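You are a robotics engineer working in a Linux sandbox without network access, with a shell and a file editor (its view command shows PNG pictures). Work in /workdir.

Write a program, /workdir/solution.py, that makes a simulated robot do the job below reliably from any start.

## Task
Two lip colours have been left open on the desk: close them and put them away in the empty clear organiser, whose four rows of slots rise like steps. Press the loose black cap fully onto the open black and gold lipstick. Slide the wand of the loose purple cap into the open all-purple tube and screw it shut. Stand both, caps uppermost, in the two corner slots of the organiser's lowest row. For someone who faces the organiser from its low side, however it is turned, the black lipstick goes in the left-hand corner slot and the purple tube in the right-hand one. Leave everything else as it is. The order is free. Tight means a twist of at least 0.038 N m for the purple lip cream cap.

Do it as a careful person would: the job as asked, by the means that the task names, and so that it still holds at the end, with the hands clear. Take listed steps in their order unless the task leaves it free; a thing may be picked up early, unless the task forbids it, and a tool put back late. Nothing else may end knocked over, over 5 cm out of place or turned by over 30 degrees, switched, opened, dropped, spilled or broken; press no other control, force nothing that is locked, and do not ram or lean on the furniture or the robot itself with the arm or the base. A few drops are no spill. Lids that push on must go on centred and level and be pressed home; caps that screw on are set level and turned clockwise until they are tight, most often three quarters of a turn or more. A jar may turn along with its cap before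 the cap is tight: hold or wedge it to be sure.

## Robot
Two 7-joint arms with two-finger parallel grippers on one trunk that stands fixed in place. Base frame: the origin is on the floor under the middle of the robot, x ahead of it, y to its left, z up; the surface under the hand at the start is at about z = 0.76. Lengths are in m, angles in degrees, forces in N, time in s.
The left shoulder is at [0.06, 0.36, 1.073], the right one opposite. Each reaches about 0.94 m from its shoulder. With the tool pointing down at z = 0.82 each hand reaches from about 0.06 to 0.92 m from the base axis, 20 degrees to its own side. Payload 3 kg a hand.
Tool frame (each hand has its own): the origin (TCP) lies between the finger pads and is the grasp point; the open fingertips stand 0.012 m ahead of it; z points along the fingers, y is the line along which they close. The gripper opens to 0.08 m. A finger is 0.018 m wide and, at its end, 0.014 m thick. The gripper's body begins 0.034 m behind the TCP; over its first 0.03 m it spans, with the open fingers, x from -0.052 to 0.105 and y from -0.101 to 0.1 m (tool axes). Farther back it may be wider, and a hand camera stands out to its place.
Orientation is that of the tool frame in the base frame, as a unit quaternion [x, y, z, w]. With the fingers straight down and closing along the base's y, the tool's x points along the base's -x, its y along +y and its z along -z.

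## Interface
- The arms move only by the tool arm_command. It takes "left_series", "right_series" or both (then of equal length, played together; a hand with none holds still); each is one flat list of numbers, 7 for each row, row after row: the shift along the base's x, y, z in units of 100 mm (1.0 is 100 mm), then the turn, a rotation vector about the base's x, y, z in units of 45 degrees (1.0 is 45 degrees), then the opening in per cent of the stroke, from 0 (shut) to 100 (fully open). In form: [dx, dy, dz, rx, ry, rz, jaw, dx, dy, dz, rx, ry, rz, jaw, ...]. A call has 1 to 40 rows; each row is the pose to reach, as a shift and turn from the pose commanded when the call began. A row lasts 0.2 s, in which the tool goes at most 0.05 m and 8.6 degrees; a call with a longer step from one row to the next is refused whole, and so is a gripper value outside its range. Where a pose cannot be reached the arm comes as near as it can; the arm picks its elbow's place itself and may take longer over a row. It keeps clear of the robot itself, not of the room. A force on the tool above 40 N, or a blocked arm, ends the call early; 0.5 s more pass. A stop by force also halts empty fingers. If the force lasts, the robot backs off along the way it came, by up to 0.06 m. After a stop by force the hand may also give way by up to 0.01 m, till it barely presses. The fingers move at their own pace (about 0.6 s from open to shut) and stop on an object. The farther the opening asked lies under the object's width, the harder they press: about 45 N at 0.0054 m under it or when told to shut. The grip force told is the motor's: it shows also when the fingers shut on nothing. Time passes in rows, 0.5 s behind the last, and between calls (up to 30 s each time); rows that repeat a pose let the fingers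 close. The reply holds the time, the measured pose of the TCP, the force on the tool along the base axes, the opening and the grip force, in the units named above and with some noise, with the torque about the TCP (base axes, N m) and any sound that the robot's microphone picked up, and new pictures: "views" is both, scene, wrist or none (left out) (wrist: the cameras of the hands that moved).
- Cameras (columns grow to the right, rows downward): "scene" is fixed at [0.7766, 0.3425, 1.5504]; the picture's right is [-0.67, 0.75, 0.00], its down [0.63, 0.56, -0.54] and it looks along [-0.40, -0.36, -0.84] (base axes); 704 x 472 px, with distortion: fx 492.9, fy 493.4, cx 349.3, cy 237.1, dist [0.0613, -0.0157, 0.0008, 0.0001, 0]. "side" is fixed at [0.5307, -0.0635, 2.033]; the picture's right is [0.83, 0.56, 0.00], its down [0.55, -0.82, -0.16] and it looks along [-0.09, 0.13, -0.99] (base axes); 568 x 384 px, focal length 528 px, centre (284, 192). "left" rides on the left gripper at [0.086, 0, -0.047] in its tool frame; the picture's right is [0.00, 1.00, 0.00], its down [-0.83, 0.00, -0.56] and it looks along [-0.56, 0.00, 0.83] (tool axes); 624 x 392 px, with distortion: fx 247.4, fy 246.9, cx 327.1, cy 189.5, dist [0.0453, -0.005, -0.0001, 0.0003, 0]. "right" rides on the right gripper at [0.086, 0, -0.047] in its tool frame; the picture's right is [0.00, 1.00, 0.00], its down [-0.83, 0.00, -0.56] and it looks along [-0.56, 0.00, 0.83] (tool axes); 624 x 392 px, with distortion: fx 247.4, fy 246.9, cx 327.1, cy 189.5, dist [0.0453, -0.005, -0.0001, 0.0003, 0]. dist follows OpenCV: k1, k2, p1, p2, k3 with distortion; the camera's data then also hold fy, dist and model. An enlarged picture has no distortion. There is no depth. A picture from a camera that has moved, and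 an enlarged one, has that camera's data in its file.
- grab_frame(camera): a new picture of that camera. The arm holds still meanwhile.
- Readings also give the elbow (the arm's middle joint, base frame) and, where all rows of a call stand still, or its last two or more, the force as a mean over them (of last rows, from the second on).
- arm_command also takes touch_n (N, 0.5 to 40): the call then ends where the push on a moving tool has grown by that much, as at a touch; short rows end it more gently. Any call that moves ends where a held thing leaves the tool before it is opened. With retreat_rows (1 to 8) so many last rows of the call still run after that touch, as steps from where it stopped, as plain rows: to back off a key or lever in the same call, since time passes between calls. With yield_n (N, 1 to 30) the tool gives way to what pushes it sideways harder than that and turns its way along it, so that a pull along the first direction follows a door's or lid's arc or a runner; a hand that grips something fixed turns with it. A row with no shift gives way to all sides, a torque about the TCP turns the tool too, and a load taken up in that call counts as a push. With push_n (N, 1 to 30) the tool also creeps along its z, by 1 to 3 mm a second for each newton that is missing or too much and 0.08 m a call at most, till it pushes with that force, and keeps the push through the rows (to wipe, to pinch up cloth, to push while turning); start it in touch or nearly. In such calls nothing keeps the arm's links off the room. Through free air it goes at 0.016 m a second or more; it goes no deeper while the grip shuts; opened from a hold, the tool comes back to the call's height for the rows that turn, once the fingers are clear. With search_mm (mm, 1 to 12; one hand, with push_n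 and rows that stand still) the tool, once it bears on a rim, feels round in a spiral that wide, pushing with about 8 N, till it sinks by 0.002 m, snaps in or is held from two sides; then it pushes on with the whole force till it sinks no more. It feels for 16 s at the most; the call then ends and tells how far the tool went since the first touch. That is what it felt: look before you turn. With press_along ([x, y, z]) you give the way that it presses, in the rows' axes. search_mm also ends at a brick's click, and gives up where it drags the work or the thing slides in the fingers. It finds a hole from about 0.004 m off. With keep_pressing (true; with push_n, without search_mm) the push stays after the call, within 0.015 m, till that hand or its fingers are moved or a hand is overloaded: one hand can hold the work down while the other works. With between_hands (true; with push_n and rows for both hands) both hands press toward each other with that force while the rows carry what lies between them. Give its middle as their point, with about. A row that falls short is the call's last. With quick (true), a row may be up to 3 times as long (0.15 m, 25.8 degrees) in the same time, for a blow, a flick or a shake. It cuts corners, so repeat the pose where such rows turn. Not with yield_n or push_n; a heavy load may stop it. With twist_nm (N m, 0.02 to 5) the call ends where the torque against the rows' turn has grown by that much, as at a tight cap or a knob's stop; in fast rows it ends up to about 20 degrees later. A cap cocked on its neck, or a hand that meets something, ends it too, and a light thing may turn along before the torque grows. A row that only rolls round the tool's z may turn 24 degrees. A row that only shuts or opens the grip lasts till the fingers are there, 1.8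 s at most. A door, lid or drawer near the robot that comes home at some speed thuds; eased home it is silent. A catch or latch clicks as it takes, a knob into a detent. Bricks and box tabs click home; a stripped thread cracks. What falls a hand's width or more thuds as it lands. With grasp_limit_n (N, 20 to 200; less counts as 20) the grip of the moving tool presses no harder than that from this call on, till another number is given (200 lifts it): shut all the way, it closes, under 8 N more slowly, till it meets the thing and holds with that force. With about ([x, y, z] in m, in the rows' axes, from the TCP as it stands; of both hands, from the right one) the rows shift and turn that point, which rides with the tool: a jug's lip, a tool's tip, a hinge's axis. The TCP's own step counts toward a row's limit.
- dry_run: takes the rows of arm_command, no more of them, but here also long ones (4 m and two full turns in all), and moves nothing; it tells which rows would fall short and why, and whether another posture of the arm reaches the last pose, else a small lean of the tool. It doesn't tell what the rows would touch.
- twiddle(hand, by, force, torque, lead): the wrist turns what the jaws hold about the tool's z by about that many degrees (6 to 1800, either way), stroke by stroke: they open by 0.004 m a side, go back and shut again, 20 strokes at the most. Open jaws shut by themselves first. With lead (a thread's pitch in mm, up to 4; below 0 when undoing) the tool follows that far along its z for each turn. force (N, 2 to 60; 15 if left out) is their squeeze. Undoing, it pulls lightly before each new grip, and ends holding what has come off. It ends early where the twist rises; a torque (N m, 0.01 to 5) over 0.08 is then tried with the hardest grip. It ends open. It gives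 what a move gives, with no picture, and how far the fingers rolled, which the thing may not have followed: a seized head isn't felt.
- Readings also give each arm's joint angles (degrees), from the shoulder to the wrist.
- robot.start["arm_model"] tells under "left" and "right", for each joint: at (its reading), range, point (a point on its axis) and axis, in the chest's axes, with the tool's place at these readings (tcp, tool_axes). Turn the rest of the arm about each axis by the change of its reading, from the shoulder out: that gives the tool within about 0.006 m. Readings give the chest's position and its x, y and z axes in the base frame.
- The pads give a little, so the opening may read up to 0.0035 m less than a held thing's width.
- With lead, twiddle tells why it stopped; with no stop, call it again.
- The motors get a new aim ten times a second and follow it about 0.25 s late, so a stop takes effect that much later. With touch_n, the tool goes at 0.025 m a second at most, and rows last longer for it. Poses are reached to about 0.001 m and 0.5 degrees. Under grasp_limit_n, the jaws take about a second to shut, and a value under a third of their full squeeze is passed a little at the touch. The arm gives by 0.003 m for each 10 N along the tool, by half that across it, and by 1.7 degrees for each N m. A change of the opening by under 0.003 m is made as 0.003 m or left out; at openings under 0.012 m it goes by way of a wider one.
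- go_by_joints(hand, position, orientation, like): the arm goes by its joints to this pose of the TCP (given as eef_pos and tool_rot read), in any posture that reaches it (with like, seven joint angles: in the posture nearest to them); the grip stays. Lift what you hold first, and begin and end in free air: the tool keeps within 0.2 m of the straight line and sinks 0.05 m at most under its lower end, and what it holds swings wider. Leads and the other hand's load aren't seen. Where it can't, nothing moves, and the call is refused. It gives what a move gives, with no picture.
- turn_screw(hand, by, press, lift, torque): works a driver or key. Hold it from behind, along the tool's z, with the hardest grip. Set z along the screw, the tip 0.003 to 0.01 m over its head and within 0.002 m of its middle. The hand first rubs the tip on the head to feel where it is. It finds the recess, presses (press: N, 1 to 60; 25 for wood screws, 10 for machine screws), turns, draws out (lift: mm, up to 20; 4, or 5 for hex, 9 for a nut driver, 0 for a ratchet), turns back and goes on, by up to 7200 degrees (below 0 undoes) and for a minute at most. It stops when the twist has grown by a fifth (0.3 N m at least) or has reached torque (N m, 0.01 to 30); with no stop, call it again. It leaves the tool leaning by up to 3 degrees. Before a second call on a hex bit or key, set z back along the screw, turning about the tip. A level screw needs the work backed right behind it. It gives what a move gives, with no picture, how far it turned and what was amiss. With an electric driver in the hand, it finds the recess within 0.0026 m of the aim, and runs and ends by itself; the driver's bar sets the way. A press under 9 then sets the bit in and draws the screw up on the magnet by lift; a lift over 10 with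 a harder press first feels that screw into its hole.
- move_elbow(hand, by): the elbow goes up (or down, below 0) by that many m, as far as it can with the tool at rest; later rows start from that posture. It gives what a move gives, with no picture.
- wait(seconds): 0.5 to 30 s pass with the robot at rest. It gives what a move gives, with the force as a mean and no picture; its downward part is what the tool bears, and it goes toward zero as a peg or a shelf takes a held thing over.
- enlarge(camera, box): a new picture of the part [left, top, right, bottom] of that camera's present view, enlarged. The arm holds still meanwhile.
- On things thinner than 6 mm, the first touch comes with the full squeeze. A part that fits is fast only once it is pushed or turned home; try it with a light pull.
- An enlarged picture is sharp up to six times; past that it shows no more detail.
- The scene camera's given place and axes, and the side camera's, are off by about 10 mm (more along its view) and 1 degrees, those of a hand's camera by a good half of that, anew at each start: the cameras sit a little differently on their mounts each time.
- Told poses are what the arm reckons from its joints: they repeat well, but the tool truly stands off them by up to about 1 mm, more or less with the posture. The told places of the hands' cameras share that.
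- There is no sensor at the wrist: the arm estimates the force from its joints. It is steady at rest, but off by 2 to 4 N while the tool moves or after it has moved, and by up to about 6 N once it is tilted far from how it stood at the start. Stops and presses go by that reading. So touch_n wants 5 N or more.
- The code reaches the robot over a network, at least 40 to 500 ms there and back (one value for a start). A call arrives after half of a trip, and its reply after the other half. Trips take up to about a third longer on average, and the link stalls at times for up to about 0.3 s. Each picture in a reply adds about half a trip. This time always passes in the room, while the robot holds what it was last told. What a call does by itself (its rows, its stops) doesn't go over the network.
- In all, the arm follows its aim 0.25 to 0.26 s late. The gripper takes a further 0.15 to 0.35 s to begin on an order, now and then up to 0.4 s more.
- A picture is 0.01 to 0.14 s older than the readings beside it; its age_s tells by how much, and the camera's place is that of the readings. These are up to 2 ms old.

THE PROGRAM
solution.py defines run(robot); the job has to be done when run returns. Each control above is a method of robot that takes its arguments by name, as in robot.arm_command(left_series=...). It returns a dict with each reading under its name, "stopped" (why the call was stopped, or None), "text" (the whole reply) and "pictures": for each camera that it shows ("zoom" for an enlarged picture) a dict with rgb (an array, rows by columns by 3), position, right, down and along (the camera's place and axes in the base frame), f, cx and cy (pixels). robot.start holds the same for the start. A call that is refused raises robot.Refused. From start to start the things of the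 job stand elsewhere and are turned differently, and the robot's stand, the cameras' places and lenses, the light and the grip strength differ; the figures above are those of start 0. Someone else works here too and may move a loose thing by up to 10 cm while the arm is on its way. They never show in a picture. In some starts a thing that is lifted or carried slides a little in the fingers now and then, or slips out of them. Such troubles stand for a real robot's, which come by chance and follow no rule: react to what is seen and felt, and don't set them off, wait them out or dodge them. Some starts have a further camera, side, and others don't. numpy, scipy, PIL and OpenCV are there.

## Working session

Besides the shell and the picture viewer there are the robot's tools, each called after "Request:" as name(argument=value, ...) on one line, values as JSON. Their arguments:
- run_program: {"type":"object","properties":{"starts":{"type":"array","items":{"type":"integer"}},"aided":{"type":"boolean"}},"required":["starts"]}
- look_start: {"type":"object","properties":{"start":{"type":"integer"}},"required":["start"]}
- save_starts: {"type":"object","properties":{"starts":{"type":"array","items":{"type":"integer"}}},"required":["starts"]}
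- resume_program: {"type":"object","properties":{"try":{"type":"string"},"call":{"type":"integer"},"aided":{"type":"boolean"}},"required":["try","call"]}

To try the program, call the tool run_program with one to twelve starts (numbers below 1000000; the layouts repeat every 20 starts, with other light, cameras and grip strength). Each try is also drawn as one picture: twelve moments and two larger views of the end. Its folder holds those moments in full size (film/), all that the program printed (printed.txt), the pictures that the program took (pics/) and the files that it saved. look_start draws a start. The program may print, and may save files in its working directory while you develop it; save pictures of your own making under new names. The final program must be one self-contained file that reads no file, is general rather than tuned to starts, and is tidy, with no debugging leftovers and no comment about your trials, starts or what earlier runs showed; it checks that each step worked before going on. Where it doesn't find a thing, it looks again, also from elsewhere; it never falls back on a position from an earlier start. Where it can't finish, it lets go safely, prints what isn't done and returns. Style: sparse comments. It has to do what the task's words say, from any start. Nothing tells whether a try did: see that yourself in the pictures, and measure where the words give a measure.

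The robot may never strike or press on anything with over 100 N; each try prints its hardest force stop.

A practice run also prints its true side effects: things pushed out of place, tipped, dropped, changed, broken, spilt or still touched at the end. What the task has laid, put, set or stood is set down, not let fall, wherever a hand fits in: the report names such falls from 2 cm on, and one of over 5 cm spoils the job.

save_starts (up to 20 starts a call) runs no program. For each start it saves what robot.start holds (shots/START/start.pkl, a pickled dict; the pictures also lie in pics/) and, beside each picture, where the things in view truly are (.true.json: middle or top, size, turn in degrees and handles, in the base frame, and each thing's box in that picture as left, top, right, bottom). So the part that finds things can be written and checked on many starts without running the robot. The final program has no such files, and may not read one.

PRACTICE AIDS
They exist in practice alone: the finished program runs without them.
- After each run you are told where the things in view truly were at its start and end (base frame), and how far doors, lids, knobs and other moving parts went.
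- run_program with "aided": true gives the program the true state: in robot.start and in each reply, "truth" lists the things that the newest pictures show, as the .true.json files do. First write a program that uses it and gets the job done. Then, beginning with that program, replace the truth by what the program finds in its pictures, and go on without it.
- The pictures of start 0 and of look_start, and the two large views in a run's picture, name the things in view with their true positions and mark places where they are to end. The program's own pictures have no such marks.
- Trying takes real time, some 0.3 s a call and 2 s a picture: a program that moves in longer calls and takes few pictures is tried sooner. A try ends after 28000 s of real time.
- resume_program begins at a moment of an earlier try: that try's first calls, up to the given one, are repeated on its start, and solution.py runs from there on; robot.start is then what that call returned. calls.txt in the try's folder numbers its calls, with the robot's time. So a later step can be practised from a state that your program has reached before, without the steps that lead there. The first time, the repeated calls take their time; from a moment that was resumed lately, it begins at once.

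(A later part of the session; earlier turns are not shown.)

Request:
run_program(starts=[0,2,3,4,5,6], aided=true)

```text
start 0: the program crashed; ended at 42 s after 39 calls; force stops 0; side effects: lip black/cap is still touched; picture: runs/015_start0/film.png
truly, at the start (base frame, m): black lipstick middle [0.602, 0.287, 0.773], turned 72.0 degrees; front row first slot top [0.653, 0.092, 0.763], turned -90.0 degrees; purple lip cream middle [0.487, -0.07, 0.768], turned -90.0 degrees; front row sixth slot top [0.652, -0.033, 0.763], turned -90.0 degrees; black lipstick sleeve middle [0.602, 0.287, 0.8], turned to -0.0 degrees (shut 0.0, open 360.0); black lipstick cap middle [0.5, 0.23, 0.784], turned -90.0 degrees; black lipstick bullet middle [0.602, 0.287, 0.799], slid to -0.0 (shut 0.0, open 0.011); purple lip cream cap middle [0.457, -0.17, 0.768], turned -90.0 degrees; highlighter middle [0.7, 0.276, 0.767], turned 87.0 degrees; highlighter middle [0.706, 0.25, 0.767], turned 82.0 degrees; highlighter middle [0.695, 0.302, 0.767], turned 92.0 degrees; pink-cap lip gloss cap middle [0.734, -0.29, 0.767], turned 86.0 degrees; short pink black-cap lip gloss cap middle [0.747, -0.273, 0.768], turned 83.0 degrees; crusted white lip tint cap middle [0.761, -0.234, 0.766], turned 82.0 degrees; crusted cream lip oil cap middle [0.759, -0.215, 0.768], turned 81.0 degrees; frosted-cap lip tint cap middle [0.753, -0.308, 0.769], turned 86.0 degrees
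truly, at the end (base frame, m): black lipstick middle [0.602, 0.287, 0.773], turned 72.0 degrees; front row first slot top [0.653, 0.092, 0.763], turned -90.0 degrees; purple lip cream middle [0.487, -0.07, 0.768], turned -90.0 degrees; front row sixth slot top [0.652, -0.033, 0.763], turned -90.0 degrees; black lipstick cap middle [0.5, 0.23, 0.784], turned -90.0 degrees; black lipstick sleeve middle [0.602, 0.287, 0.8], turned to -0.0 degrees (shut 0.0, open 360.0); black lipstick bullet middle [0.602, 0.287, 0.799], slid to -0.0 (shut 0.0, open 0.011); highlighter middle [0.7, 0.276, 0.767], turned 87.0 degrees; highlighter middle [0.706, 0.25, 0.767], turned 82.0 degrees; highlighter middle [0.695, 0.302, 0.767], turned 92.0 degrees; sponge middle [0.62, 0.42, 0.773]; purple lip cream cap middle [0.457, -0.17, 0.768], turned -90.0 degrees; pink highlighter cap middle [0.746, 0.273, 0.767], turned 87.0 degrees; green highlighter cap middle [0.74, 0.303, 0.767], turned 92.0 degrees; yellow highlighter cap middle [0.751, 0.243, 0.767], turned 82.0 degrees; flower-cap lip gloss cap middle [0.7, -0.377, 0.767], turned 15.0 degrees
truly, parts that move: black lipstick sleeve turns from 0 (shut) to 360 (open) degrees: -0 at the start, -0 to -0 on the way, -0 at the end; black lipstick bullet slides from 0 (shut) to 11 (open) mm: -0 at the start, -0 to -0 on the way, -0 at the end
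Traceback (most recent call last):
  File "solution.py", line 1294, in run
    try: _run(_Robot(robot))
         ~~~~^^^^^^^^^^^^^^^
  File "solution.py", line 1216, in run
    undone = [product.name for product in (BLACK, PURPLE) if not job.complete(product)]
                                                                 ~~~~~~~~~~~~^^^^^^^^^
  File "solution.py", line 1202, in complete
    self.finish(product)
    ~~~~~~~~~~~^^^^^^^^^
  File "solution.py", line 1174, in finish
    self.join(product)
    ~~~~~~~~~^^^^^^^^^
  File "solution.py", line 1279, in w
    r = f(self, *a, **k)
  File "solution.py", line 1064, in join
    left.travel(pose[0] + UP * (clear + 0.018 - product.seat), pose[1])
    ~~~~~~~~~~~^^^^^^^^^^^^^^^^^^^^^^^^^^^^^^^^^^^^^^^^^^^^^^^^^^^^^^^^
  File "solution.py", line 666, in travel
    height = self.rig.skyline() + 0.015 + max(map(self.hang, turns))
                                          ~~~^^^^^^^^^^^^^^^^^^^^^^^
  File "solution.py", line 656, in hang
    balls = self.load.moved(R=R).balls()
            ~~~~~~~~~~~~~~~^^^^^
TypeError: Thing.moved() missing 1 required positional argument: 'p'

start 2: the program crashed; ended at 45 s after 37 calls; force stops 0; side effects: lip black/cap is still touched; picture: runs/015_start2/film.png
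truly, at the start (base frame, m): black lipstick middle [0.613, 0.146, 0.773], turned 16.0 degrees; front row first slot top [0.703, 0.143, 0.763], turned -90.0 degrees; purple lip cream middle [0.537, -0.02, 0.768], turned -90.0 degrees; front row sixth slot top [0.703, 0.018, 0.763], turned -90.0 degrees; black lipstick cap middle [0.55, 0.28, 0.784], turned -90.0 degrees; highlighter middle [0.744, 0.352, 0.767], turned 92.0 degrees; sponge middle [0.67, 0.47, 0.773]; highlighter middle [0.75, 0.326, 0.767], turned 87.0 degrees; black lipstick sleeve middle [0.613, 0.146, 0.8], turned to -0.0 degrees (shut 0.0, open 360.0); highlighter middle [0.756, 0.3, 0.767], turned 82.0 degrees; black lipstick bullet middle [0.613, 0.146, 0.799], slid to -0.0 (shut 0.0, open 0.011); green highlighter cap middle [0.79, 0.353, 0.767], turned 92.0 degrees; purple lip cream cap middle [0.507, -0.12, 0.768], turned -90.0 degrees; pink highlighter cap middle [0.796, 0.323, 0.767], turned 87.0 degrees; yellow highlighter cap middle [0.801, 0.293, 0.767], turned 82.0 degrees; small white dish middle [0.83, 0.47, 0.775], turned -90.0 degrees
truly, at the end (base frame, m): black lipstick middle [0.613, 0.146, 0.773], turned 16.0 degrees; front row first slot top [0.703, 0.143, 0.763], turned -90.0 degrees; purple lip cream middle [0.537, -0.02, 0.768], turned -90.0 degrees; front row sixth slot top [0.703, 0.018, 0.763], turned -90.0 degrees; black lipstick cap middle [0.55, 0.28, 0.784], turned -90.0 degrees; black lipstick sleeve middle [0.613, 0.146, 0.8], turned to -0.0 degrees (shut 0.0, open 360.0); black lipstick bullet middle [0.613, 0.146, 0.799], slid to -0.0 (shut 0.0, open 0.011); highlighter middle [0.75, 0.326, 0.767], turned 87.0 degrees; highlighter middle [0.756, 0.3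, 0.767], turned 82.0 degrees; highlighter middle [0.744, 0.352, 0.767], turned 92.0 degrees; sponge middle [0.67, 0.47, 0.773]; pink highlighter cap middle [0.796, 0.323, 0.767], turned 87.0 degrees; green highlighter cap middle [0.79, 0.353, 0.767], turned 92.0 degrees; yellow highlighter cap middle [0.801, 0.293, 0.767], turned 82.0 degrees; purple lip cream cap middle [0.507, -0.12, 0.768], turned -90.0 degrees; clear lipstick organiser middle [0.74, 0.08, 0.791], turned -90.0 degrees
truly, parts that move: black lipstick sleeve turns from 0 (shut) to 360 (open) degrees: -0 at the start, -0 to -0 on the way, -0 at the end; black lipstick bullet slides from 0 (shut) to 11 (open) mm: -0 at the start, -0 to -0 on the way, -0 at the end
Traceback (most recent call last):
  File "solution.py", line 1294, in run
    try: _run(_Robot(robot))
         ~~~~^^^^^^^^^^^^^^^
  File "solution.py", line 1216, in run
    undone = [product.name for product in (BLACK, PURPLE) if not job.complete(product)]
                                                                 ~~~~~~~~~~~~^^^^^^^^^
  File "solution.py", line 1202, in complete
    self.finish(product)
    ~~~~~~~~~~~^^^^^^^^^
  File "solution.py", line 1174, in finish
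    self.join(product)
    ~~~~~~~~~^^^^^^^^^
  File "solution.py", line 1279, in w
    r = f(self, *a, **k)
  File "solution.py", line 1064, in join
    left.travel(pose[0] + UP * (clear + 0.018 - product.seat), pose[1])
    ~~~~~~~~~~~^^^^^^^^^^^^^^^^^^^^^^^^^^^^^^^^^^^^^^^^^^^^^^^^^^^^^^^^
  File "solution.py", line 666, in travel
    height = self.rig.skyline() + 0.015 + max(map(self.hang, turns))
                                          ~~~^^^^^^^^^^^^^^^^^^^^^^^
  File "solution.py", line 656, in hang
    balls = self.load.moved(R=R).balls()
            ~~~~~~~~~~~~~~~^^^^^
TypeError: Thing.moved() missing 1 required positional argument: 'p'

start 3: the program crashed; ended at 41 s after 36 calls; force stops 0; side effects: lip black/cap is still touched; picture: runs/015_start3/film.png
truly, at the start (base frame, m): black lipstick middle [0.664, 0.184, 0.773], turned 133.0 degrees; front row first slot top [0.703, 0.093, 0.763], turned -90.0 degrees; purple lip cream middle [0.537, -0.07, 0.768], turned -90.0 degrees; front row sixth slot top [0.703, -0.032, 0.763], turned -90.0 degrees; purple lip cream cap middle [0.507, -0.17, 0.768], turned -90.0 degrees; black lipstick cap middle [0.55, 0.23, 0.784], turned -90.0 degrees; black lipstick sleeve middle [0.664, 0.184, 0.8], turned to -0.0 degrees (shut 0.0, open 360.0); black lipstick bullet middle [0.664, 0.184, 0.799], slid to -0.0 (shut 0.0, open 0.011); sponge middle [0.67, 0.42, 0.773]; highlighter middle [0.744, 0.302, 0.767], turned 92.0 degrees; highlighter middle [0.75, 0.276, 0.767], turned 87.0 degrees; highlighter middle [0.756, 0.25, 0.767], turned 82.0 degrees; pink-cap lip gloss cap middle [0.784, -0.29, 0.767], turned 86.0 degrees; flower-cap lip gloss cap middle [0.75, -0.377, 0.767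], turned 16.0 degrees; frosted-cap lip tint cap middle [0.803, -0.308, 0.769], turned 86.0 degrees; short pink black-cap lip gloss cap middle [0.798, -0.272, 0.768], turned 83.0 degrees
truly, at the end (base frame, m): black lipstick middle [0.664, 0.184, 0.773], turned 133.0 degrees; front row first slot top [0.703, 0.093, 0.763], turned -90.0 degrees; purple lip cream middle [0.537, -0.07, 0.768], turned -90.0 degrees; front row sixth slot top [0.703, -0.032, 0.763], turned -90.0 degrees; black lipstick cap middle [0.55, 0.23, 0.784], turned -90.0 degrees; black lipstick sleeve middle [0.664, 0.184, 0.8], turned to -0.0 degrees (shut 0.0, open 360.0); black lipstick bullet middle [0.664, 0.184, 0.799], slid to -0.0 (shut 0.0, open 0.011); highlighter middle [0.75, 0.276, 0.767], turned 87.0 degrees; highlighter middle [0.756, 0.25, 0.767], turned 82.0 degrees; highlighter middle [0.744, 0.302, 0.767], turned 92.0 degrees; sponge middle [0.67, 0.42, 0.773]; purple lip cream cap middle [0.507, -0.17, 0.768], turned -90.0 degrees; pink highlighter cap middle [0.796, 0.273, 0.767], turned 87.0 degrees; green highlighter cap middle [0.79, 0.303, 0.767], turned 92.0 degrees; yellow highlighter cap middle [0.801, 0.243, 0.767], turned 82.0 degrees; clear lipstick organiser middle [0.74, 0.03, 0.791], turned -90.0 degrees
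truly, parts that move: black lipstick sleeve turns from 0 (shut) to 360 (open) degrees: -0 at the start, -0 to -0 on the way, -0 at the end; black lipstick bullet slides from 0 (shut) to 11 (open) mm: -0 at the start, -0 to -0 on the way, -0 at the end
Traceback (most recent call last):
  File "solution.py", line 1294, in run
    try: _run(_Robot(robot))
         ~~~~^^^^^^^^^^^^^^^
  File "solution.py", line 1216, in run
    undone = [product.name for product in (BLACK, PURPLE) if not job.complete(product)]
                                                                 ~~~~~~~~~~~~^^^^^^^^^
  File "solution.py", line 1202, in complete
    self.finish(product)
    ~~~~~~~~~~~^^^^^^^^^
  File "solution.py", line 1174, in finish
    self.join(product)
    ~~~~~~~~~^^^^^^^^^
  File "solution.py", line 1279, in w
    r = f(self, *a, **k)
  File "solution.py", line 1064, in join
    left.travel(pose[0] + UP * (clear + 0.018 - product.seat), pose[1])
    ~~~~~~~~~~~^^^^^^^^^^^^^^^^^^^^^^^^^^^^^^^^^^^^^^^^^^^^^^^^^^^^^^^^
  File "solution.py", line 666, in travel
    height = self.rig.skyline() + 0.015 + max(map(self.hang, turns))
                                          ~~~^^^^^^^^^^^^^^^^^^^^^^^
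  File "solution.py", line 656, in hang
    balls = self.load.moved(R=R).balls()
            ~~~~~~~~~~~~~~~^^^^^
TypeError: Thing.moved() missing 1 required positional argument: 'p'

start 4: the program crashed; ended at 55 s after 37 calls; force stops 0; side effects: lip black/cap is still touched; picture: runs/015_start4/film.png
truly, at the start (base frame, m): black lipstick middle [0.593, 0.252, 0.773], turned 131.0 degrees; front row first slot top [0.703, 0.093, 0.763], turned -90.0 degrees; purple lip cream middle [0.537, -0.07, 0.768], turned -90.0 degrees; front row sixth slot top [0.703, -0.032, 0.763], turned -90.0 degrees; purple lip cream cap middle [0.507, -0.17, 0.768], turned -90.0 degrees; black lipstick cap middle [0.55, 0.23, 0.784], turned -90.0 degrees; black lipstick sleeve middle [0.593, 0.252, 0.8], turned to -0.0 degrees (shut 0.0, open 360.0); pink-cap lip gloss cap middle [0.784, -0.29, 0.767], turned 86.0 degrees; black lipstick bullet middle [0.593, 0.252, 0.799], slid to -0.0 (shut 0.0, open 0.011); flower-cap lip gloss cap middle [0.75, -0.377, 0.767], turned 16.0 degrees; frosted-cap lip tint cap middle [0.803, -0.308, 0.769], turned 86.0 degrees; short pink black-cap lip gloss cap middle [0.798, -0.272, 0.768], turned 83.0 degrees; long red black-cap lip gloss cap middle [0.815, -0.258, 0.768], turned 83.0 degrees; crusted white lip tint cap middle [0.811, -0.234, 0.766], turned 82.0 degrees; coral and pink lip tint middle [0.77, -0.385, 0.768], turned -161.0 degrees; flower-cap lip gloss middle [0.756, -0.398, 0.767], turned 16.0 degrees
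truly, at the end (base frame, m): black lipstick middle [0.593, 0.252, 0.773], turned 131.0 degrees; front row first slot top [0.703, 0.093, 0.763], turned -90.0 degrees; purple lip cream middle [0.537, -0.07, 0.768], turned -90.0 degrees; front row sixth slot top [0.703, -0.032, 0.763], turned -90.0 degrees; black lipstick cap middle [0.55, 0.23, 0.784], turned -90.0 degrees; black lipstick sleeve middle [0.593, 0.252, 0.8], turned to -0.0 degrees (shut 0.0, open 360.0); black lipstick bullet middle [0.593, 0.252, 0.799], slid to -0.0 (shut 0.0, open 0.011); highlighter middle [0.75, 0.276, 0.767], turned 87.0 degrees; highlighter middle [0.756, 0.25, 0.767], turned 82.0 degrees; highlighter middle [0.744, 0.302, 0.767], turned 92.0 degrees; sponge middle [0.67, 0.42, 0.773]; purple lip cream cap middle [0.507, -0.17, 0.768], turned -90.0 degrees; pink highlighter cap middle [0.796, 0.273, 0.767], turned 87.0 degrees; green highlighter cap middle [0.79, 0.303, 0.767], turned 92.0 degrees; yellow highlighter cap middle [0.801, 0.243, 0.767], turned 82.0 degrees; clear lipstick organiser middle [0.74, 0.03, 0.791], turned -90.0 degrees
truly, parts that move: black lipstick sleeve turns from 0 (shut) to 360 (open) degrees: -0 at the start, -0 to -0 on the way, -0 at the end; black lipstick bullet slides from 0 (shut) to 11 (open) mm: -0 at the start, -0 to -0 on the way, -0 at the end
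Traceback (most recent call last):
  File "solution.py", line 1294, in run
    try: _run(_Robot(robot))
         ~~~~^^^^^^^^^^^^^^^
  File "solution.py", line 1216, in run
    undone = [product.name for product in (BLACK, PURPLE) if not job.complete(product)]
                                                                 ~~~~~~~~~~~~^^^^^^^^^
  File "solution.py", line 1202, in complete
    self.finish(product)
    ~~~~~~~~~~~^^^^^^^^^
  File "solution.py", line 1174, in finish
    self.join(product)
    ~~~~~~~~~^^^^^^^^^
  File "solution.py", line 1279, in w
    r = f(self, *a, **k)
  File "solution.py", line 1064, in join
    left.travel(pose[0] + UP * (clear + 0.018 - product.seat), pose[1])
    ~~~~~~~~~~~^^^^^^^^^^^^^^^^^^^^^^^^^^^^^^^^^^^^^^^^^^^^^^^^^^^^^^^^
  File "solution.py", line 666, in travel
    height = self.rig.skyline() + 0.015 + max(map(self.hang, turns))
                                          ~~~^^^^^^^^^^^^^^^^^^^^^^^
  File "solution.py", line 656, in hang
    balls = self.load.moved(R=R).balls()
            ~~~~~~~~~~~~~~~^^^^^
TypeError: Thing.moved() missing 1 required positional argument: 'p'

start 5: the program crashed; ended at 39 s after 37 calls; force stops 0; side effects: lip black/cap is still touched; picture: runs/015_start5/film.png
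truly, at the start (base frame, m): black lipstick middle [0.404, 0.213, 0.773], turned 80.0 degrees; front row first slot top [0.653, 0.142, 0.763], turned -90.0 degrees; purple lip cream middle [0.487, -0.02, 0.768], turned -90.0 degrees; front row sixth slot top [0.653, 0.017, 0.763], turned -90.0 degrees; black lipstick cap middle [0.5, 0.28, 0.784], turned -90.0 degrees; black lipstick sleeve middle [0.404, 0.213, 0.8], turned to -0.0 degrees (shut 0.0, open 360.0); black lipstick bullet middle [0.404, 0.213, 0.799], slid to -0.0 (shut 0.0, open 0.011); sponge middle [0.62, 0.47, 0.773]; highlighter middle [0.695, 0.352, 0.767], turned 92.0 degrees; highlighter middle [0.7, 0.326, 0.767], turned 87.0 degrees; highlighter middle [0.706, 0.3, 0.767], turned 82.0 degrees; purple lip cream cap middle [0.457, -0.12, 0.768], turned -90.0 degrees; green highlighter cap middle [0.74, 0.353, 0.767], turned 92.0 degrees; pink highlighter cap middle [0.746, 0.323, 0.767], turned 87.0 degrees; yellow highlighter cap middle [0.751, 0.293, 0.767], turned 82.0 degrees; pink-cap lip gloss cap middle [0.734, -0.24, 0.767], turned 86.0 degrees
truly, at the end (base frame, m): black lipstick middle [0.404, 0.213, 0.773], turned 80.0 degrees; front row first slot top [0.653, 0.142, 0.763], turned -90.0 degrees; purple lip cream middle [0.487, -0.02, 0.768], turned -90.0 degrees; front row sixth slot top [0.653, 0.017, 0.763], turned -90.0 degrees; black lipstick cap middle [0.5, 0.28, 0.784], turned -90.0 degrees; black lipstick sleeve middle [0.404, 0.213, 0.8], turned to -0.0 degrees (shut 0.0, open 360.0); black lipstick bullet middle [0.404, 0.213, 0.799], slid to -0.0 (shut 0.0, open 0.011); highlighter middle [0.7, 0.326, 0.767], turned 87.0 degrees; highlighter middle [0.706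, 0.3, 0.767], turned 82.0 degrees; highlighter middle [0.695, 0.352, 0.767], turned 92.0 degrees; sponge middle [0.62, 0.47, 0.773]; pink highlighter cap middle [0.746, 0.323, 0.767], turned 87.0 degrees; green highlighter cap middle [0.74, 0.353, 0.767], turned 92.0 degrees; yellow highlighter cap middle [0.751, 0.293, 0.767], turned 82.0 degrees; pale pink lemon-print lip gloss cap middle [0.691, -0.386, 0.769], turned 76.0 degrees; flower-cap lip gloss cap middle [0.7, -0.327, 0.767], turned 15.0 degrees
truly, parts that move: black lipstick sleeve turns from 0 (shut) to 360 (open) degrees: -0 at the start, -0 to -0 on the way, -0 at the end; black lipstick bullet slides from 0 (shut) to 11 (open) mm: -0 at the start, -0 to -0 on the way, -0 at the end
Traceback (most recent call last):
  File "solution.py", line 1294, in run
    try: _run(_Robot(robot))
         ~~~~^^^^^^^^^^^^^^^
  File "solution.py", line 1216, in run
    undone = [product.name for product in (BLACK, PURPLE) if not job.complete(product)]
                                                                 ~~~~~~~~~~~~^^^^^^^^^
  File "solution.py", line 1202, in complete
    self.finish(product)
    ~~~~~~~~~~~^^^^^^^^^
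  File "solution.py", line 1174, in finish
    self.join(product)
    ~~~~~~~~~^^^^^^^^^
  File "solution.py", line 1279, in w
    r = f(self, *a, **k)
  File "solution.py", line 1064, in join
    left.travel(pose[0] + UP * (clear + 0.018 - product.seat), pose[1])
    ~~~~~~~~~~~^^^^^^^^^^^^^^^^^^^^^^^^^^^^^^^^^^^^^^^^^^^^^^^^^^^^^^^^
  File "solution.py", line 666, in travel
    height = self.rig.skyline() + 0.015 + max(map(self.hang, turns))
                                          ~~~^^^^^^^^^^^^^^^^^^^^^^^
  File "solution.py", line 656, in hang
    balls = self.load.moved(R=R).balls()
            ~~~~~~~~~~~~~~~^^^^^
TypeError: Thing.moved() missing 1 required positional argument: 'p'

start 6: the program crashed; ended at 45 s after 38 calls; force stops 0; side effects: lip black/cap is still touched; picture: runs/015_start6/film.png
truly, at the start (base frame, m): black lipstick middle [0.349, 0.114, 0.773], turned -45.0 degrees; front row first slot top [0.603, 0.092, 0.763], turned -90.0 degrees; purple lip cream middle [0.437, -0.07, 0.768], turned -90.0 degrees; front row sixth slot top [0.602, -0.033, 0.763], turned -90.0 degrees; highlighter middle [0.65, 0.276, 0.767], turned 87.0 degrees; highlighter middle [0.645, 0.302, 0.767], turned 92.0 degrees; highlighter middle [0.656, 0.25, 0.767], turned 82.0 degrees; black lipstick cap middle [0.45, 0.23, 0.784], turned -90.0 degrees; green highlighter cap middle [0.69, 0.303, 0.767], turned 92.0 degrees; pink highlighter cap middle [0.696, 0.273, 0.767], turned 87.0 degrees; yellow highlighter cap middle [0.701, 0.243, 0.767], turned 82.0 degrees; sponge middle [0.57, 0.42, 0.773]; crusted cream lip oil cap middle [0.709, -0.215, 0.768], turned 81.0 degrees; crusted white lip tint cap middle [0.711, -0.234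, 0.766], turned 82.0 degrees; long red black-cap lip gloss cap middle [0.715, -0.258, 0.768], turned 83.0 degrees; short pink black-cap lip gloss cap middle [0.697, -0.273, 0.768], turned 83.0 degrees
truly, at the end (base frame, m): black lipstick middle [0.349, 0.114, 0.773], turned -45.0 degrees; front row first slot top [0.603, 0.092, 0.763], turned -90.0 degrees; purple lip cream middle [0.437, -0.07, 0.768], turned -90.0 degrees; front row sixth slot top [0.602, -0.033, 0.763], turned -90.0 degrees; black lipstick cap middle [0.45, 0.23, 0.784], turned -90.0 degrees; black lipstick sleeve middle [0.349, 0.114, 0.8], turned to -0.0 degrees (shut 0.0, open 360.0); black lipstick bullet middle [0.349, 0.114, 0.799], slid to -0.0 (shut 0.0, open 0.011); highlighter middle [0.65, 0.276, 0.767], turned 87.0 degrees; highlighter middle [0.656, 0.25, 0.767], turned 82.0 degrees; highlighter middle [0.645, 0.302, 0.767], turned 92.0 degrees; sponge middle [0.57, 0.42, 0.773]; flower-cap lip gloss cap middle [0.65, -0.377, 0.767], turned 15.0 degrees; pink-cap lip gloss cap middle [0.684, -0.29, 0.767], turned 86.0 degrees; pale pink lemon-print lip gloss cap middle [0.641, -0.436, 0.769], turned 76.0 degrees; flower-cap lip gloss middle [0.656, -0.399, 0.767], turned 15.0 degrees; frosted-cap lip tint cap middle [0.703, -0.308, 0.769], turned 86.0 degrees
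truly, parts that move: black lipstick sleeve turns from 0 (shut) to 360 (open) degrees: -0 at the start, -0 to -0 on the way, -0 at the end; black lipstick bullet slides from 0 (shut) to 11 (open) mm: -0 at the start, -0 to -0 on the way, -0 at the end
Traceback (most recent call last):
  File "solution.py", line 1294, in run
    try: _run(_Robot(robot))
         ~~~~^^^^^^^^^^^^^^^
  File "solution.py", line 1216, in run
    undone = [product.name for product in (BLACK, PURPLE) if not job.complete(product)]
                                                                 ~~~~~~~~~~~~^^^^^^^^^
  File "solution.py", line 1202, in complete
    self.finish(product)
    ~~~~~~~~~~~^^^^^^^^^
  File "solution.py", line 1174, in finish
    self.join(product)
    ~~~~~~~~~^^^^^^^^^
  File "solution.py", line 1279, in w
    r = f(self, *a, **k)
  File "solution.py", line 1064, in join
    left.travel(pose[0] + UP * (clear + 0.018 - product.seat), pose[1])
    ~~~~~~~~~~~^^^^^^^^^^^^^^^^^^^^^^^^^^^^^^^^^^^^^^^^^^^^^^^^^^^^^^^^
  File "solution.py", line 666, in travel
    height = self.rig.skyline() + 0.015 + max(map(self.hang, turns))
                                          ~~~^^^^^^^^^^^^^^^^^^^^^^^
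  File "solution.py", line 656, in hang
    balls = self.load.moved(R=R).balls()
            ~~~~~~~~~~~~~~~^^^^^
TypeError: Thing.moved() missing 1 required positional argument: 'p'
```

```bash
cd /workdir && wc -l src/*.py && grep -n "moved(" src/*.py && cat dev/build.sh && cat src/b_robot.py
```

```text
  487 src/a_vision.py
  277 src/b_robot.py
  456 src/c_job.py
 1220 total
src/a_vision.py:230:    def moved(self, p, R):
src/b_robot.py:95:        return self.load and self.load.moved(self.p, self.R)
src/b_robot.py:102:        load = thing.moved(-self.R.T @ self.p, self.R.T)
src/b_robot.py:169:            balls = self.load.moved(R=R).balls()
src/c_job.py:262:            left.load = cap.moved(-left.R.T @ left.p, left.R.T)
#!/bin/bash
cd /workdir; cat src/a_vision.py src/b_robot.py src/c_job.py > solution.py
[ "$1" = final ] || cat dev/hooks.py >> solution.py
[ -n "$2" ] && cat "$2" >> solution.py
python3 -m py_compile solution.py && rm -rf __pycache__ && wc solution.py


# ---------------------------------------------------------------- robot

CAMERA_AT = np.array([0.086, 0.0, -0.0475])
CAMERA_AXES = np.array([[0.0, -0.8269, -0.5623], [1.0, 0.0, 0.0], [0.0, -0.5623, 0.8269]])
AJAR, WIDE = 0.036, 0.08


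def tool_down(yaw=0.0, lean=0.0):
    """Fingers down and camera toward the robot; a positive lean points the fingers toward the camera's side."""
    return turn(UP, yaw) @ turn([0, 1, 0], lean) @ np.diag([-1.0, 1.0, -1.0])


def hand_boxes(gap):
    """Fingers, body, wrist and camera as boxes in the tool frame."""
    finger = np.array([[(-9, 0.5, -6), (9, 14, 12)], [(-10, 8, -20), (10, 22, -2)], [(-11, 14, -34), (11, 32, -14)]])
    finger = finger + [0, gap * 500, 0]
    body = [[(-30, -102, -100), (30, 102, -34)], [(-52, -17, -87), (-28, 17, -51)],
            [(-45, -45, -250), (45, 45, -100)], [(30, -15, -70), (105, 15, -36)]]
    return np.concatenate([finger, np.sort(finger * [1, -1, 1], 1), body]) / 1000


def clearance(p, R, things):
    """The least distance between a hand at this pose and the things."""
    balls = np.concatenate([thing.balls() for thing in things] + [[[0, 0, 0, 0]]])
    local, boxes = (balls[:, :3] - p) @ R, hand_boxes(AJAR)[:, :, None]
    return (length(np.maximum(boxes[:, 0] - local, local - boxes[:, 1]).clip(0)) - balls[:, 3]).min()


class Arm:
    """The kinematics of one arm."""

    def __init__(self, start, name):
        model, chest = start['arm_model'][name], np.array(start['chest position'])
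        self.q0, self.limits = np.array(model['at']), np.array(model['range'])
        self.points, self.axes = np.array(model['point']) + chest, unit(model['axis'])
        self.p0, self.R0 = np.array(model['tcp']) + chest, Rotation.from_matrix(np.transpose(model['tool_axes'])).as_matrix()

    def forward(self, q):
        turns = Rotation.from_rotvec(self.axes * (q - self.q0)[:, None], degrees=True).as_matrix()
        R, t, points, axes = np.eye(3), np.zeros(3), [], []
        for Q, point, axis in zip(turns, self.points, self.axes):
            points.append(R @ point + t)
            axes.append(R @ axis)
            t, R = t + R @ (point - Q @ point), R @ Q
        return R @ self.p0 + t, R @ self.R0, np.array(points), np.array(axes)

    def solve(self, p, R, like):
        """Joint angles for a pose, and the degrees left to the nearest limit (below 0 if out of reach)."""
        q, (low, high) = np.array(like, float), self.limits.T
        for k in range(30):
            p1, R1, points, axes = self.forward(q)
            J = np.vstack([np.cross(axes, p1 - points).T, 0.3 * axes.T])
            error = np.r_[p - p1, 0.3 * np.radians(rotvec(R @ R1.T))]
            inverse = J.T @ np.linalg.inv(J @ J.T + 1e-4 * np.eye(6))
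            ease = -0.3 * ((2 * q - low - high) / (high - low)) ** 5 * (k < 22)
            step = inverse @ error + (np.eye(7) - inverse @ J) @ ease
            q = np.clip(q + np.degrees(step) * min(1.0, 0.3 / (np.abs(step).max() + 1e-9)), low, high)
        return q, np.minimum(q - low, high - q).min() if length(error) < 0.001 else -1.0

    def posture(self, p, R):
        return max((self.solve(p, R, [10, 20, 10, 120, 0, 80, roll]) for roll in (-160, -45, 70)), key=lambda s: s[1])

    def reaches(self, p, R):
        spare = 0.015 * unit(across(p - self.points[0], UP))
        return all(self.posture(p + spare - back * R[:, 2], R)[1] > 5 for back in (0, 0.06))

    def follows(self, q, path):
        for p, R in path:
            q, room = self.solve(p, R, q)
            if room < 8:
                return False
        return True


class Hand:
    """One gripper with its camera; load is what it holds, in the tool frame."""

    def __init__(self, rig, name, side):
        start = rig.robot.start
        self.rig, self.name, self.side = rig, name, side
        self.arm, self.lens = Arm(start, name), start['pictures'][name]
        self.mount, self.mount_axes, self.white = CAMERA_AT, CAMERA_AXES, None
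        self.load, self.opening = None, WIDE
        self.read(start)

    def read(self, reply):
        self.p, self.q, self.force = (np.array(reply[f'{self.name}_{key}']) for key in ('eef_pos', 'joint angles', 'force'))
        self.R = Rotation.from_quat(reply[f'{self.name}_tool_rot']).as_matrix()
        self.gap = reply[f'{self.name}_finger_gap']

    @property
    def held(self):
        return self.load and self.load.moved(self.p, self.R)

    def holds(self, shape):
        return self.load is not None and self.load.shape is shape

    def keep(self, thing):
        """Note where a thing sits between the pads."""
        load = thing.moved(-self.R.T @ self.p, self.R.T)
        self.load = Thing(thing.shape, load.p * [1, 0, 1], load.a * [1, 0, 1], np.array([0.0, 1.0, 0.0]), 0.4)

    def is_at(self, p, R, within=0.003):
        return length(self.p - p) < within and length(rotvec(R @ self.R.T)) < 2

    def shift(self, by, twist=(0, 0, 0), speed=0.2, hold=0, **options):
        rows = min(int(max(length(by) / speed, length(np.array(twist)) / 40) / 0.2) + 1, 40 - hold)
        share = np.minimum(np.arange(1, rows + hold + 1) / rows, 1)
        series = np.c_[np.outer(share, by) * 10, np.outer(share, twist) / 45, np.full(len(share), self.opening / WIDE * 100)]
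        reply = self.rig.call('arm_command', **{f'{self.name}_series': series.ravel().tolist()}, **options)
        if reply['stopped']:
            raise Setback(f'the {self.name} hand was stopped: {reply["stopped"]}')

    def move(self, p, R=None, **options):
        self.shift(p - self.p, (0, 0, 0) if R is None else rotvec(R @ self.R.T), **options)

    def settle(self, p, R):
        """Come to rest at a nearby pose, as exactly as the joints' friction allows."""
        for _ in range(2):
            self.move(p, R, speed=0.05, hold=1)
            if self.is_at(p, R, 0.0009):
                return

    def creep(self, p, R=None):
        self.move(p, R, speed=0.02, touch_n=8)

    def feed(self, way, distance, step, limit, gauge=None, line=None, lead=0.0):
        """Go straight in small steps; tells whether the gauging hand came to feel the limiting force.

        With a point on a line, the load's axis is steered onto that line at the height lead.
        """
        gauge, start, trim, asked, rest, bears = gauge or self, self.p, np.zeros(3), 0.0, None, False
        while not bears and (self.p - start) @ way < distance and asked < distance + 0.02:
            before = trim
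            if line is not None:
                trim = np.clip(trim + 0.4 * across(line - self.held.at(lead), way), -0.0015, 0.0015)
            self.shift(way * step + trim - before)
            asked += step
            rest = gauge.force if rest is None else rest
            bears = abs((gauge.force - rest) @ way) > limit
        strain = asked - (self.p - start) @ way
        if strain > 0.002:
            self.shift(way * (0.001 - strain), speed=0.02)
        return bears

    def open(self, opening=AJAR):
        self.load = None
        if opening != self.opening:
            self.opening = opening
            self.shift(np.zeros(3), hold=1)

    def grip(self, thing):
        self.opening = 0.0
        self.shift(np.zeros(3), hold=1)
        if abs(self.gap - 2 * thing.shape.radius) > 0.0035:
            raise Setback(f'the {self.name} hand missed the {thing.shape.name}')
        self.keep(thing)

    def back_off(self, distance=0.06):
        way = self.held.a if self.load else -self.R[:, 2]
        self.shift(distance * (way if way @ self.R[:, 2] < 0 else UP), speed=0.06)

    def hang(self, R):
        """How far below the TCP the hand and its load reach."""
        lowest = (hand_boxes(WIDE) * R[2]).min(1).sum(1).min()
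        if self.load:
            balls = self.load.moved(R=R).balls()
            lowest = min(lowest, (balls[:, 2] - balls[:, 3]).min())
        return -lowest

    def travel(self, p, R):
        """Go up, across and down to a pose in free air."""
        if self.is_at(p, R):
            return
        shares = np.linspace(0, 1, 7)
        turns = Rotation.from_rotvec(np.outer(shares, rotvec(R @ self.R.T)), degrees=True).as_matrix() @ self.R
        height = self.rig.skyline() + 0.015 + max(map(self.hang, turns))
        here, there = (np.r_[x[:2], max(x[2], height)] for x in (self.p, p))
        if here[2] > self.p[2] + 0.002:
            self.move(here)
        if self.arm.follows(self.q, zip(here + np.outer(shares, there - here), turns)):
            self.move(there, R)
        if not self.is_at(there, R, 0.01):
            self.move(self.p + UP * 0.05)
            self.swing(there + UP * 0.05, R)
        self.move(p, R, speed=0.12, hold=1)
        if not self.is_at(p, R):
            raise Setback(f'the {self.name} arm did not get where it should')

    def swing(self, p, R):
        """Go by the joints, by way of a high neutral pose if there is no direct way."""
        def go(p, R):
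            self.rig.call('go_by_joints', hand=self.name, position=p.tolist(), like=self.arm.posture(p, R)[0].tolist(),
                          orientation=Rotation.from_matrix(R).as_quat().tolist())

        try:
            go(p, R)
        except Refusal:
            go(np.array([0.5, 0.22 * self.side, 1.06]), tool_down(0, 20))
            go(p, R)

    def park(self):
        self.travel(np.array([0.5, 0.33 * self.side, 0.95]), tool_down())

    def picture(self, balls=None, margin=0.008):
        """An undistorted picture of the whole view, or enlarged to show these balls."""
        size = np.array(self.lens['rgb'].shape[1::-1])
        middle, half = size / 2, size / 2
        if balls is not None:
            d = ((balls[:, :3] - self.p) @ self.R - self.mount) @ self.mount_axes
            depth, extent = np.maximum(d[:, 2:], 0.03), balls[:, 3:] + margin
            low, high = (self.lens['f'] * (d[:, :2] + s * extent) / depth for s in (-1, 1))
            low, high = low.min(0), high.max(0)
            half = size * np.clip(((high - low) / size).max() * 0.53, 1 / 12, 0.5)
            middle = np.clip((low + high) * 0.51 + [self.lens['cx'], self.lens['cy']], half, size - half)
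        box = np.r_[middle - half, middle + half].round().astype(int).tolist()
        picture = self.rig.call('enlarge', camera=self.name, box=box)['pictures']['zoom']
        axes = np.column_stack([picture[key] for key in ('right', 'down', 'along')])
        self.R = Rotation.from_matrix(axes @ CAMERA_AXES.T).as_matrix()
        return picture

    def look(self, balls=None, margin=0.008):
        picture = self.picture(balls, margin)
        screens = [(hand.p, hand.R, hand_boxes(hand.gap)[:-1 if hand is self else None]) for hand in self.rig.hands]
        return View(picture, self.white, self.p + self.R @ self.mount, self.R @ self.mount_axes, screens)

    def calibrate(self):
        """Over the desk: take its colour as white, and find how the camera sits from where it sees the pads."""
        self.white = np.median(self.picture()['rgb'].reshape(-1, 3), 0)
        doubt = np.diag([0.006] * 3 + [0.008] * 3) ** 2
        for opening in (0.02, 0.06):
            self.open(opening)
            view = View(self.picture(np.array([[*self.p, 0.025]])), self.white, self.mount, self.mount_axes, [])
            pads = Thing(pad_edges(self.gap), [0, 0, 0], [1, 0, 0])
            view.doubt, pads.slack = doubt, lambda: 1e-14 * np.eye(6)
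            if opening == 0.02:
                X, N = pads.shape.outline(pads.p, pads.a, self.mount)
                N *= 0.0015 * np.sign(dot(N, X - np.sign(X) * [0, self.gap / 2 + 0.005, 0] - [0, 0, 0.003]))
                steps = np.arange(-0.02, 0.0201, 0.0015)
                shifts, grey = lattice(steps, steps, steps[::2])[:, None], view.grey.clip(0, 0.8)
                score = (view.sample(grey, X + N - shifts) - view.sample(grey, X - N - shifts)).mean(1)
                view.centre = self.mount + shifts[score.argmax(), 0]
            doubt = fit([view], [pads], 0.0015)[:6, :6]
            self.mount, self.mount_axes = view.centre, view.axes
        self.open(WIDE)


class Rig:
    """Both hands, and what is known to be on the desk."""

    def __init__(self, robot):
        self.robot, self.known, self.heard = robot, {}, ''
        self.hands = self.left, self.right = Hand(self, 'left', 1), Hand(self, 'right', -1)

    def call(self, control, **arguments):
        try:
            reply = getattr(self.robot, control)(**arguments)
        except self.robot.Refused as refusal:
            raise Refusal(f'{control} was refused: {refusal}') from None
        self.heard += ''.join(re.findall(r'heard:.*', reply['text']))
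        if 'left_eef_pos' in reply:
            for hand in self.hands:
                hand.read(reply)
            for hand in self.hands:
                if hand.load and hand.gap < hand.load.shape.radius:
                    name, hand.load = hand.load.shape.name, None
                    raise Setback(f'the {name} slipped out of the {hand.name} hand')
        return reply

    def skyline(self):
        return max([DESK + 0.065] + [thing.balls()[:, 2].max() for thing in self.known.values()])

    def make_way(self, hand):
        """Park the other hand."""
        (self.right if hand is self.left else self.left).park()
```

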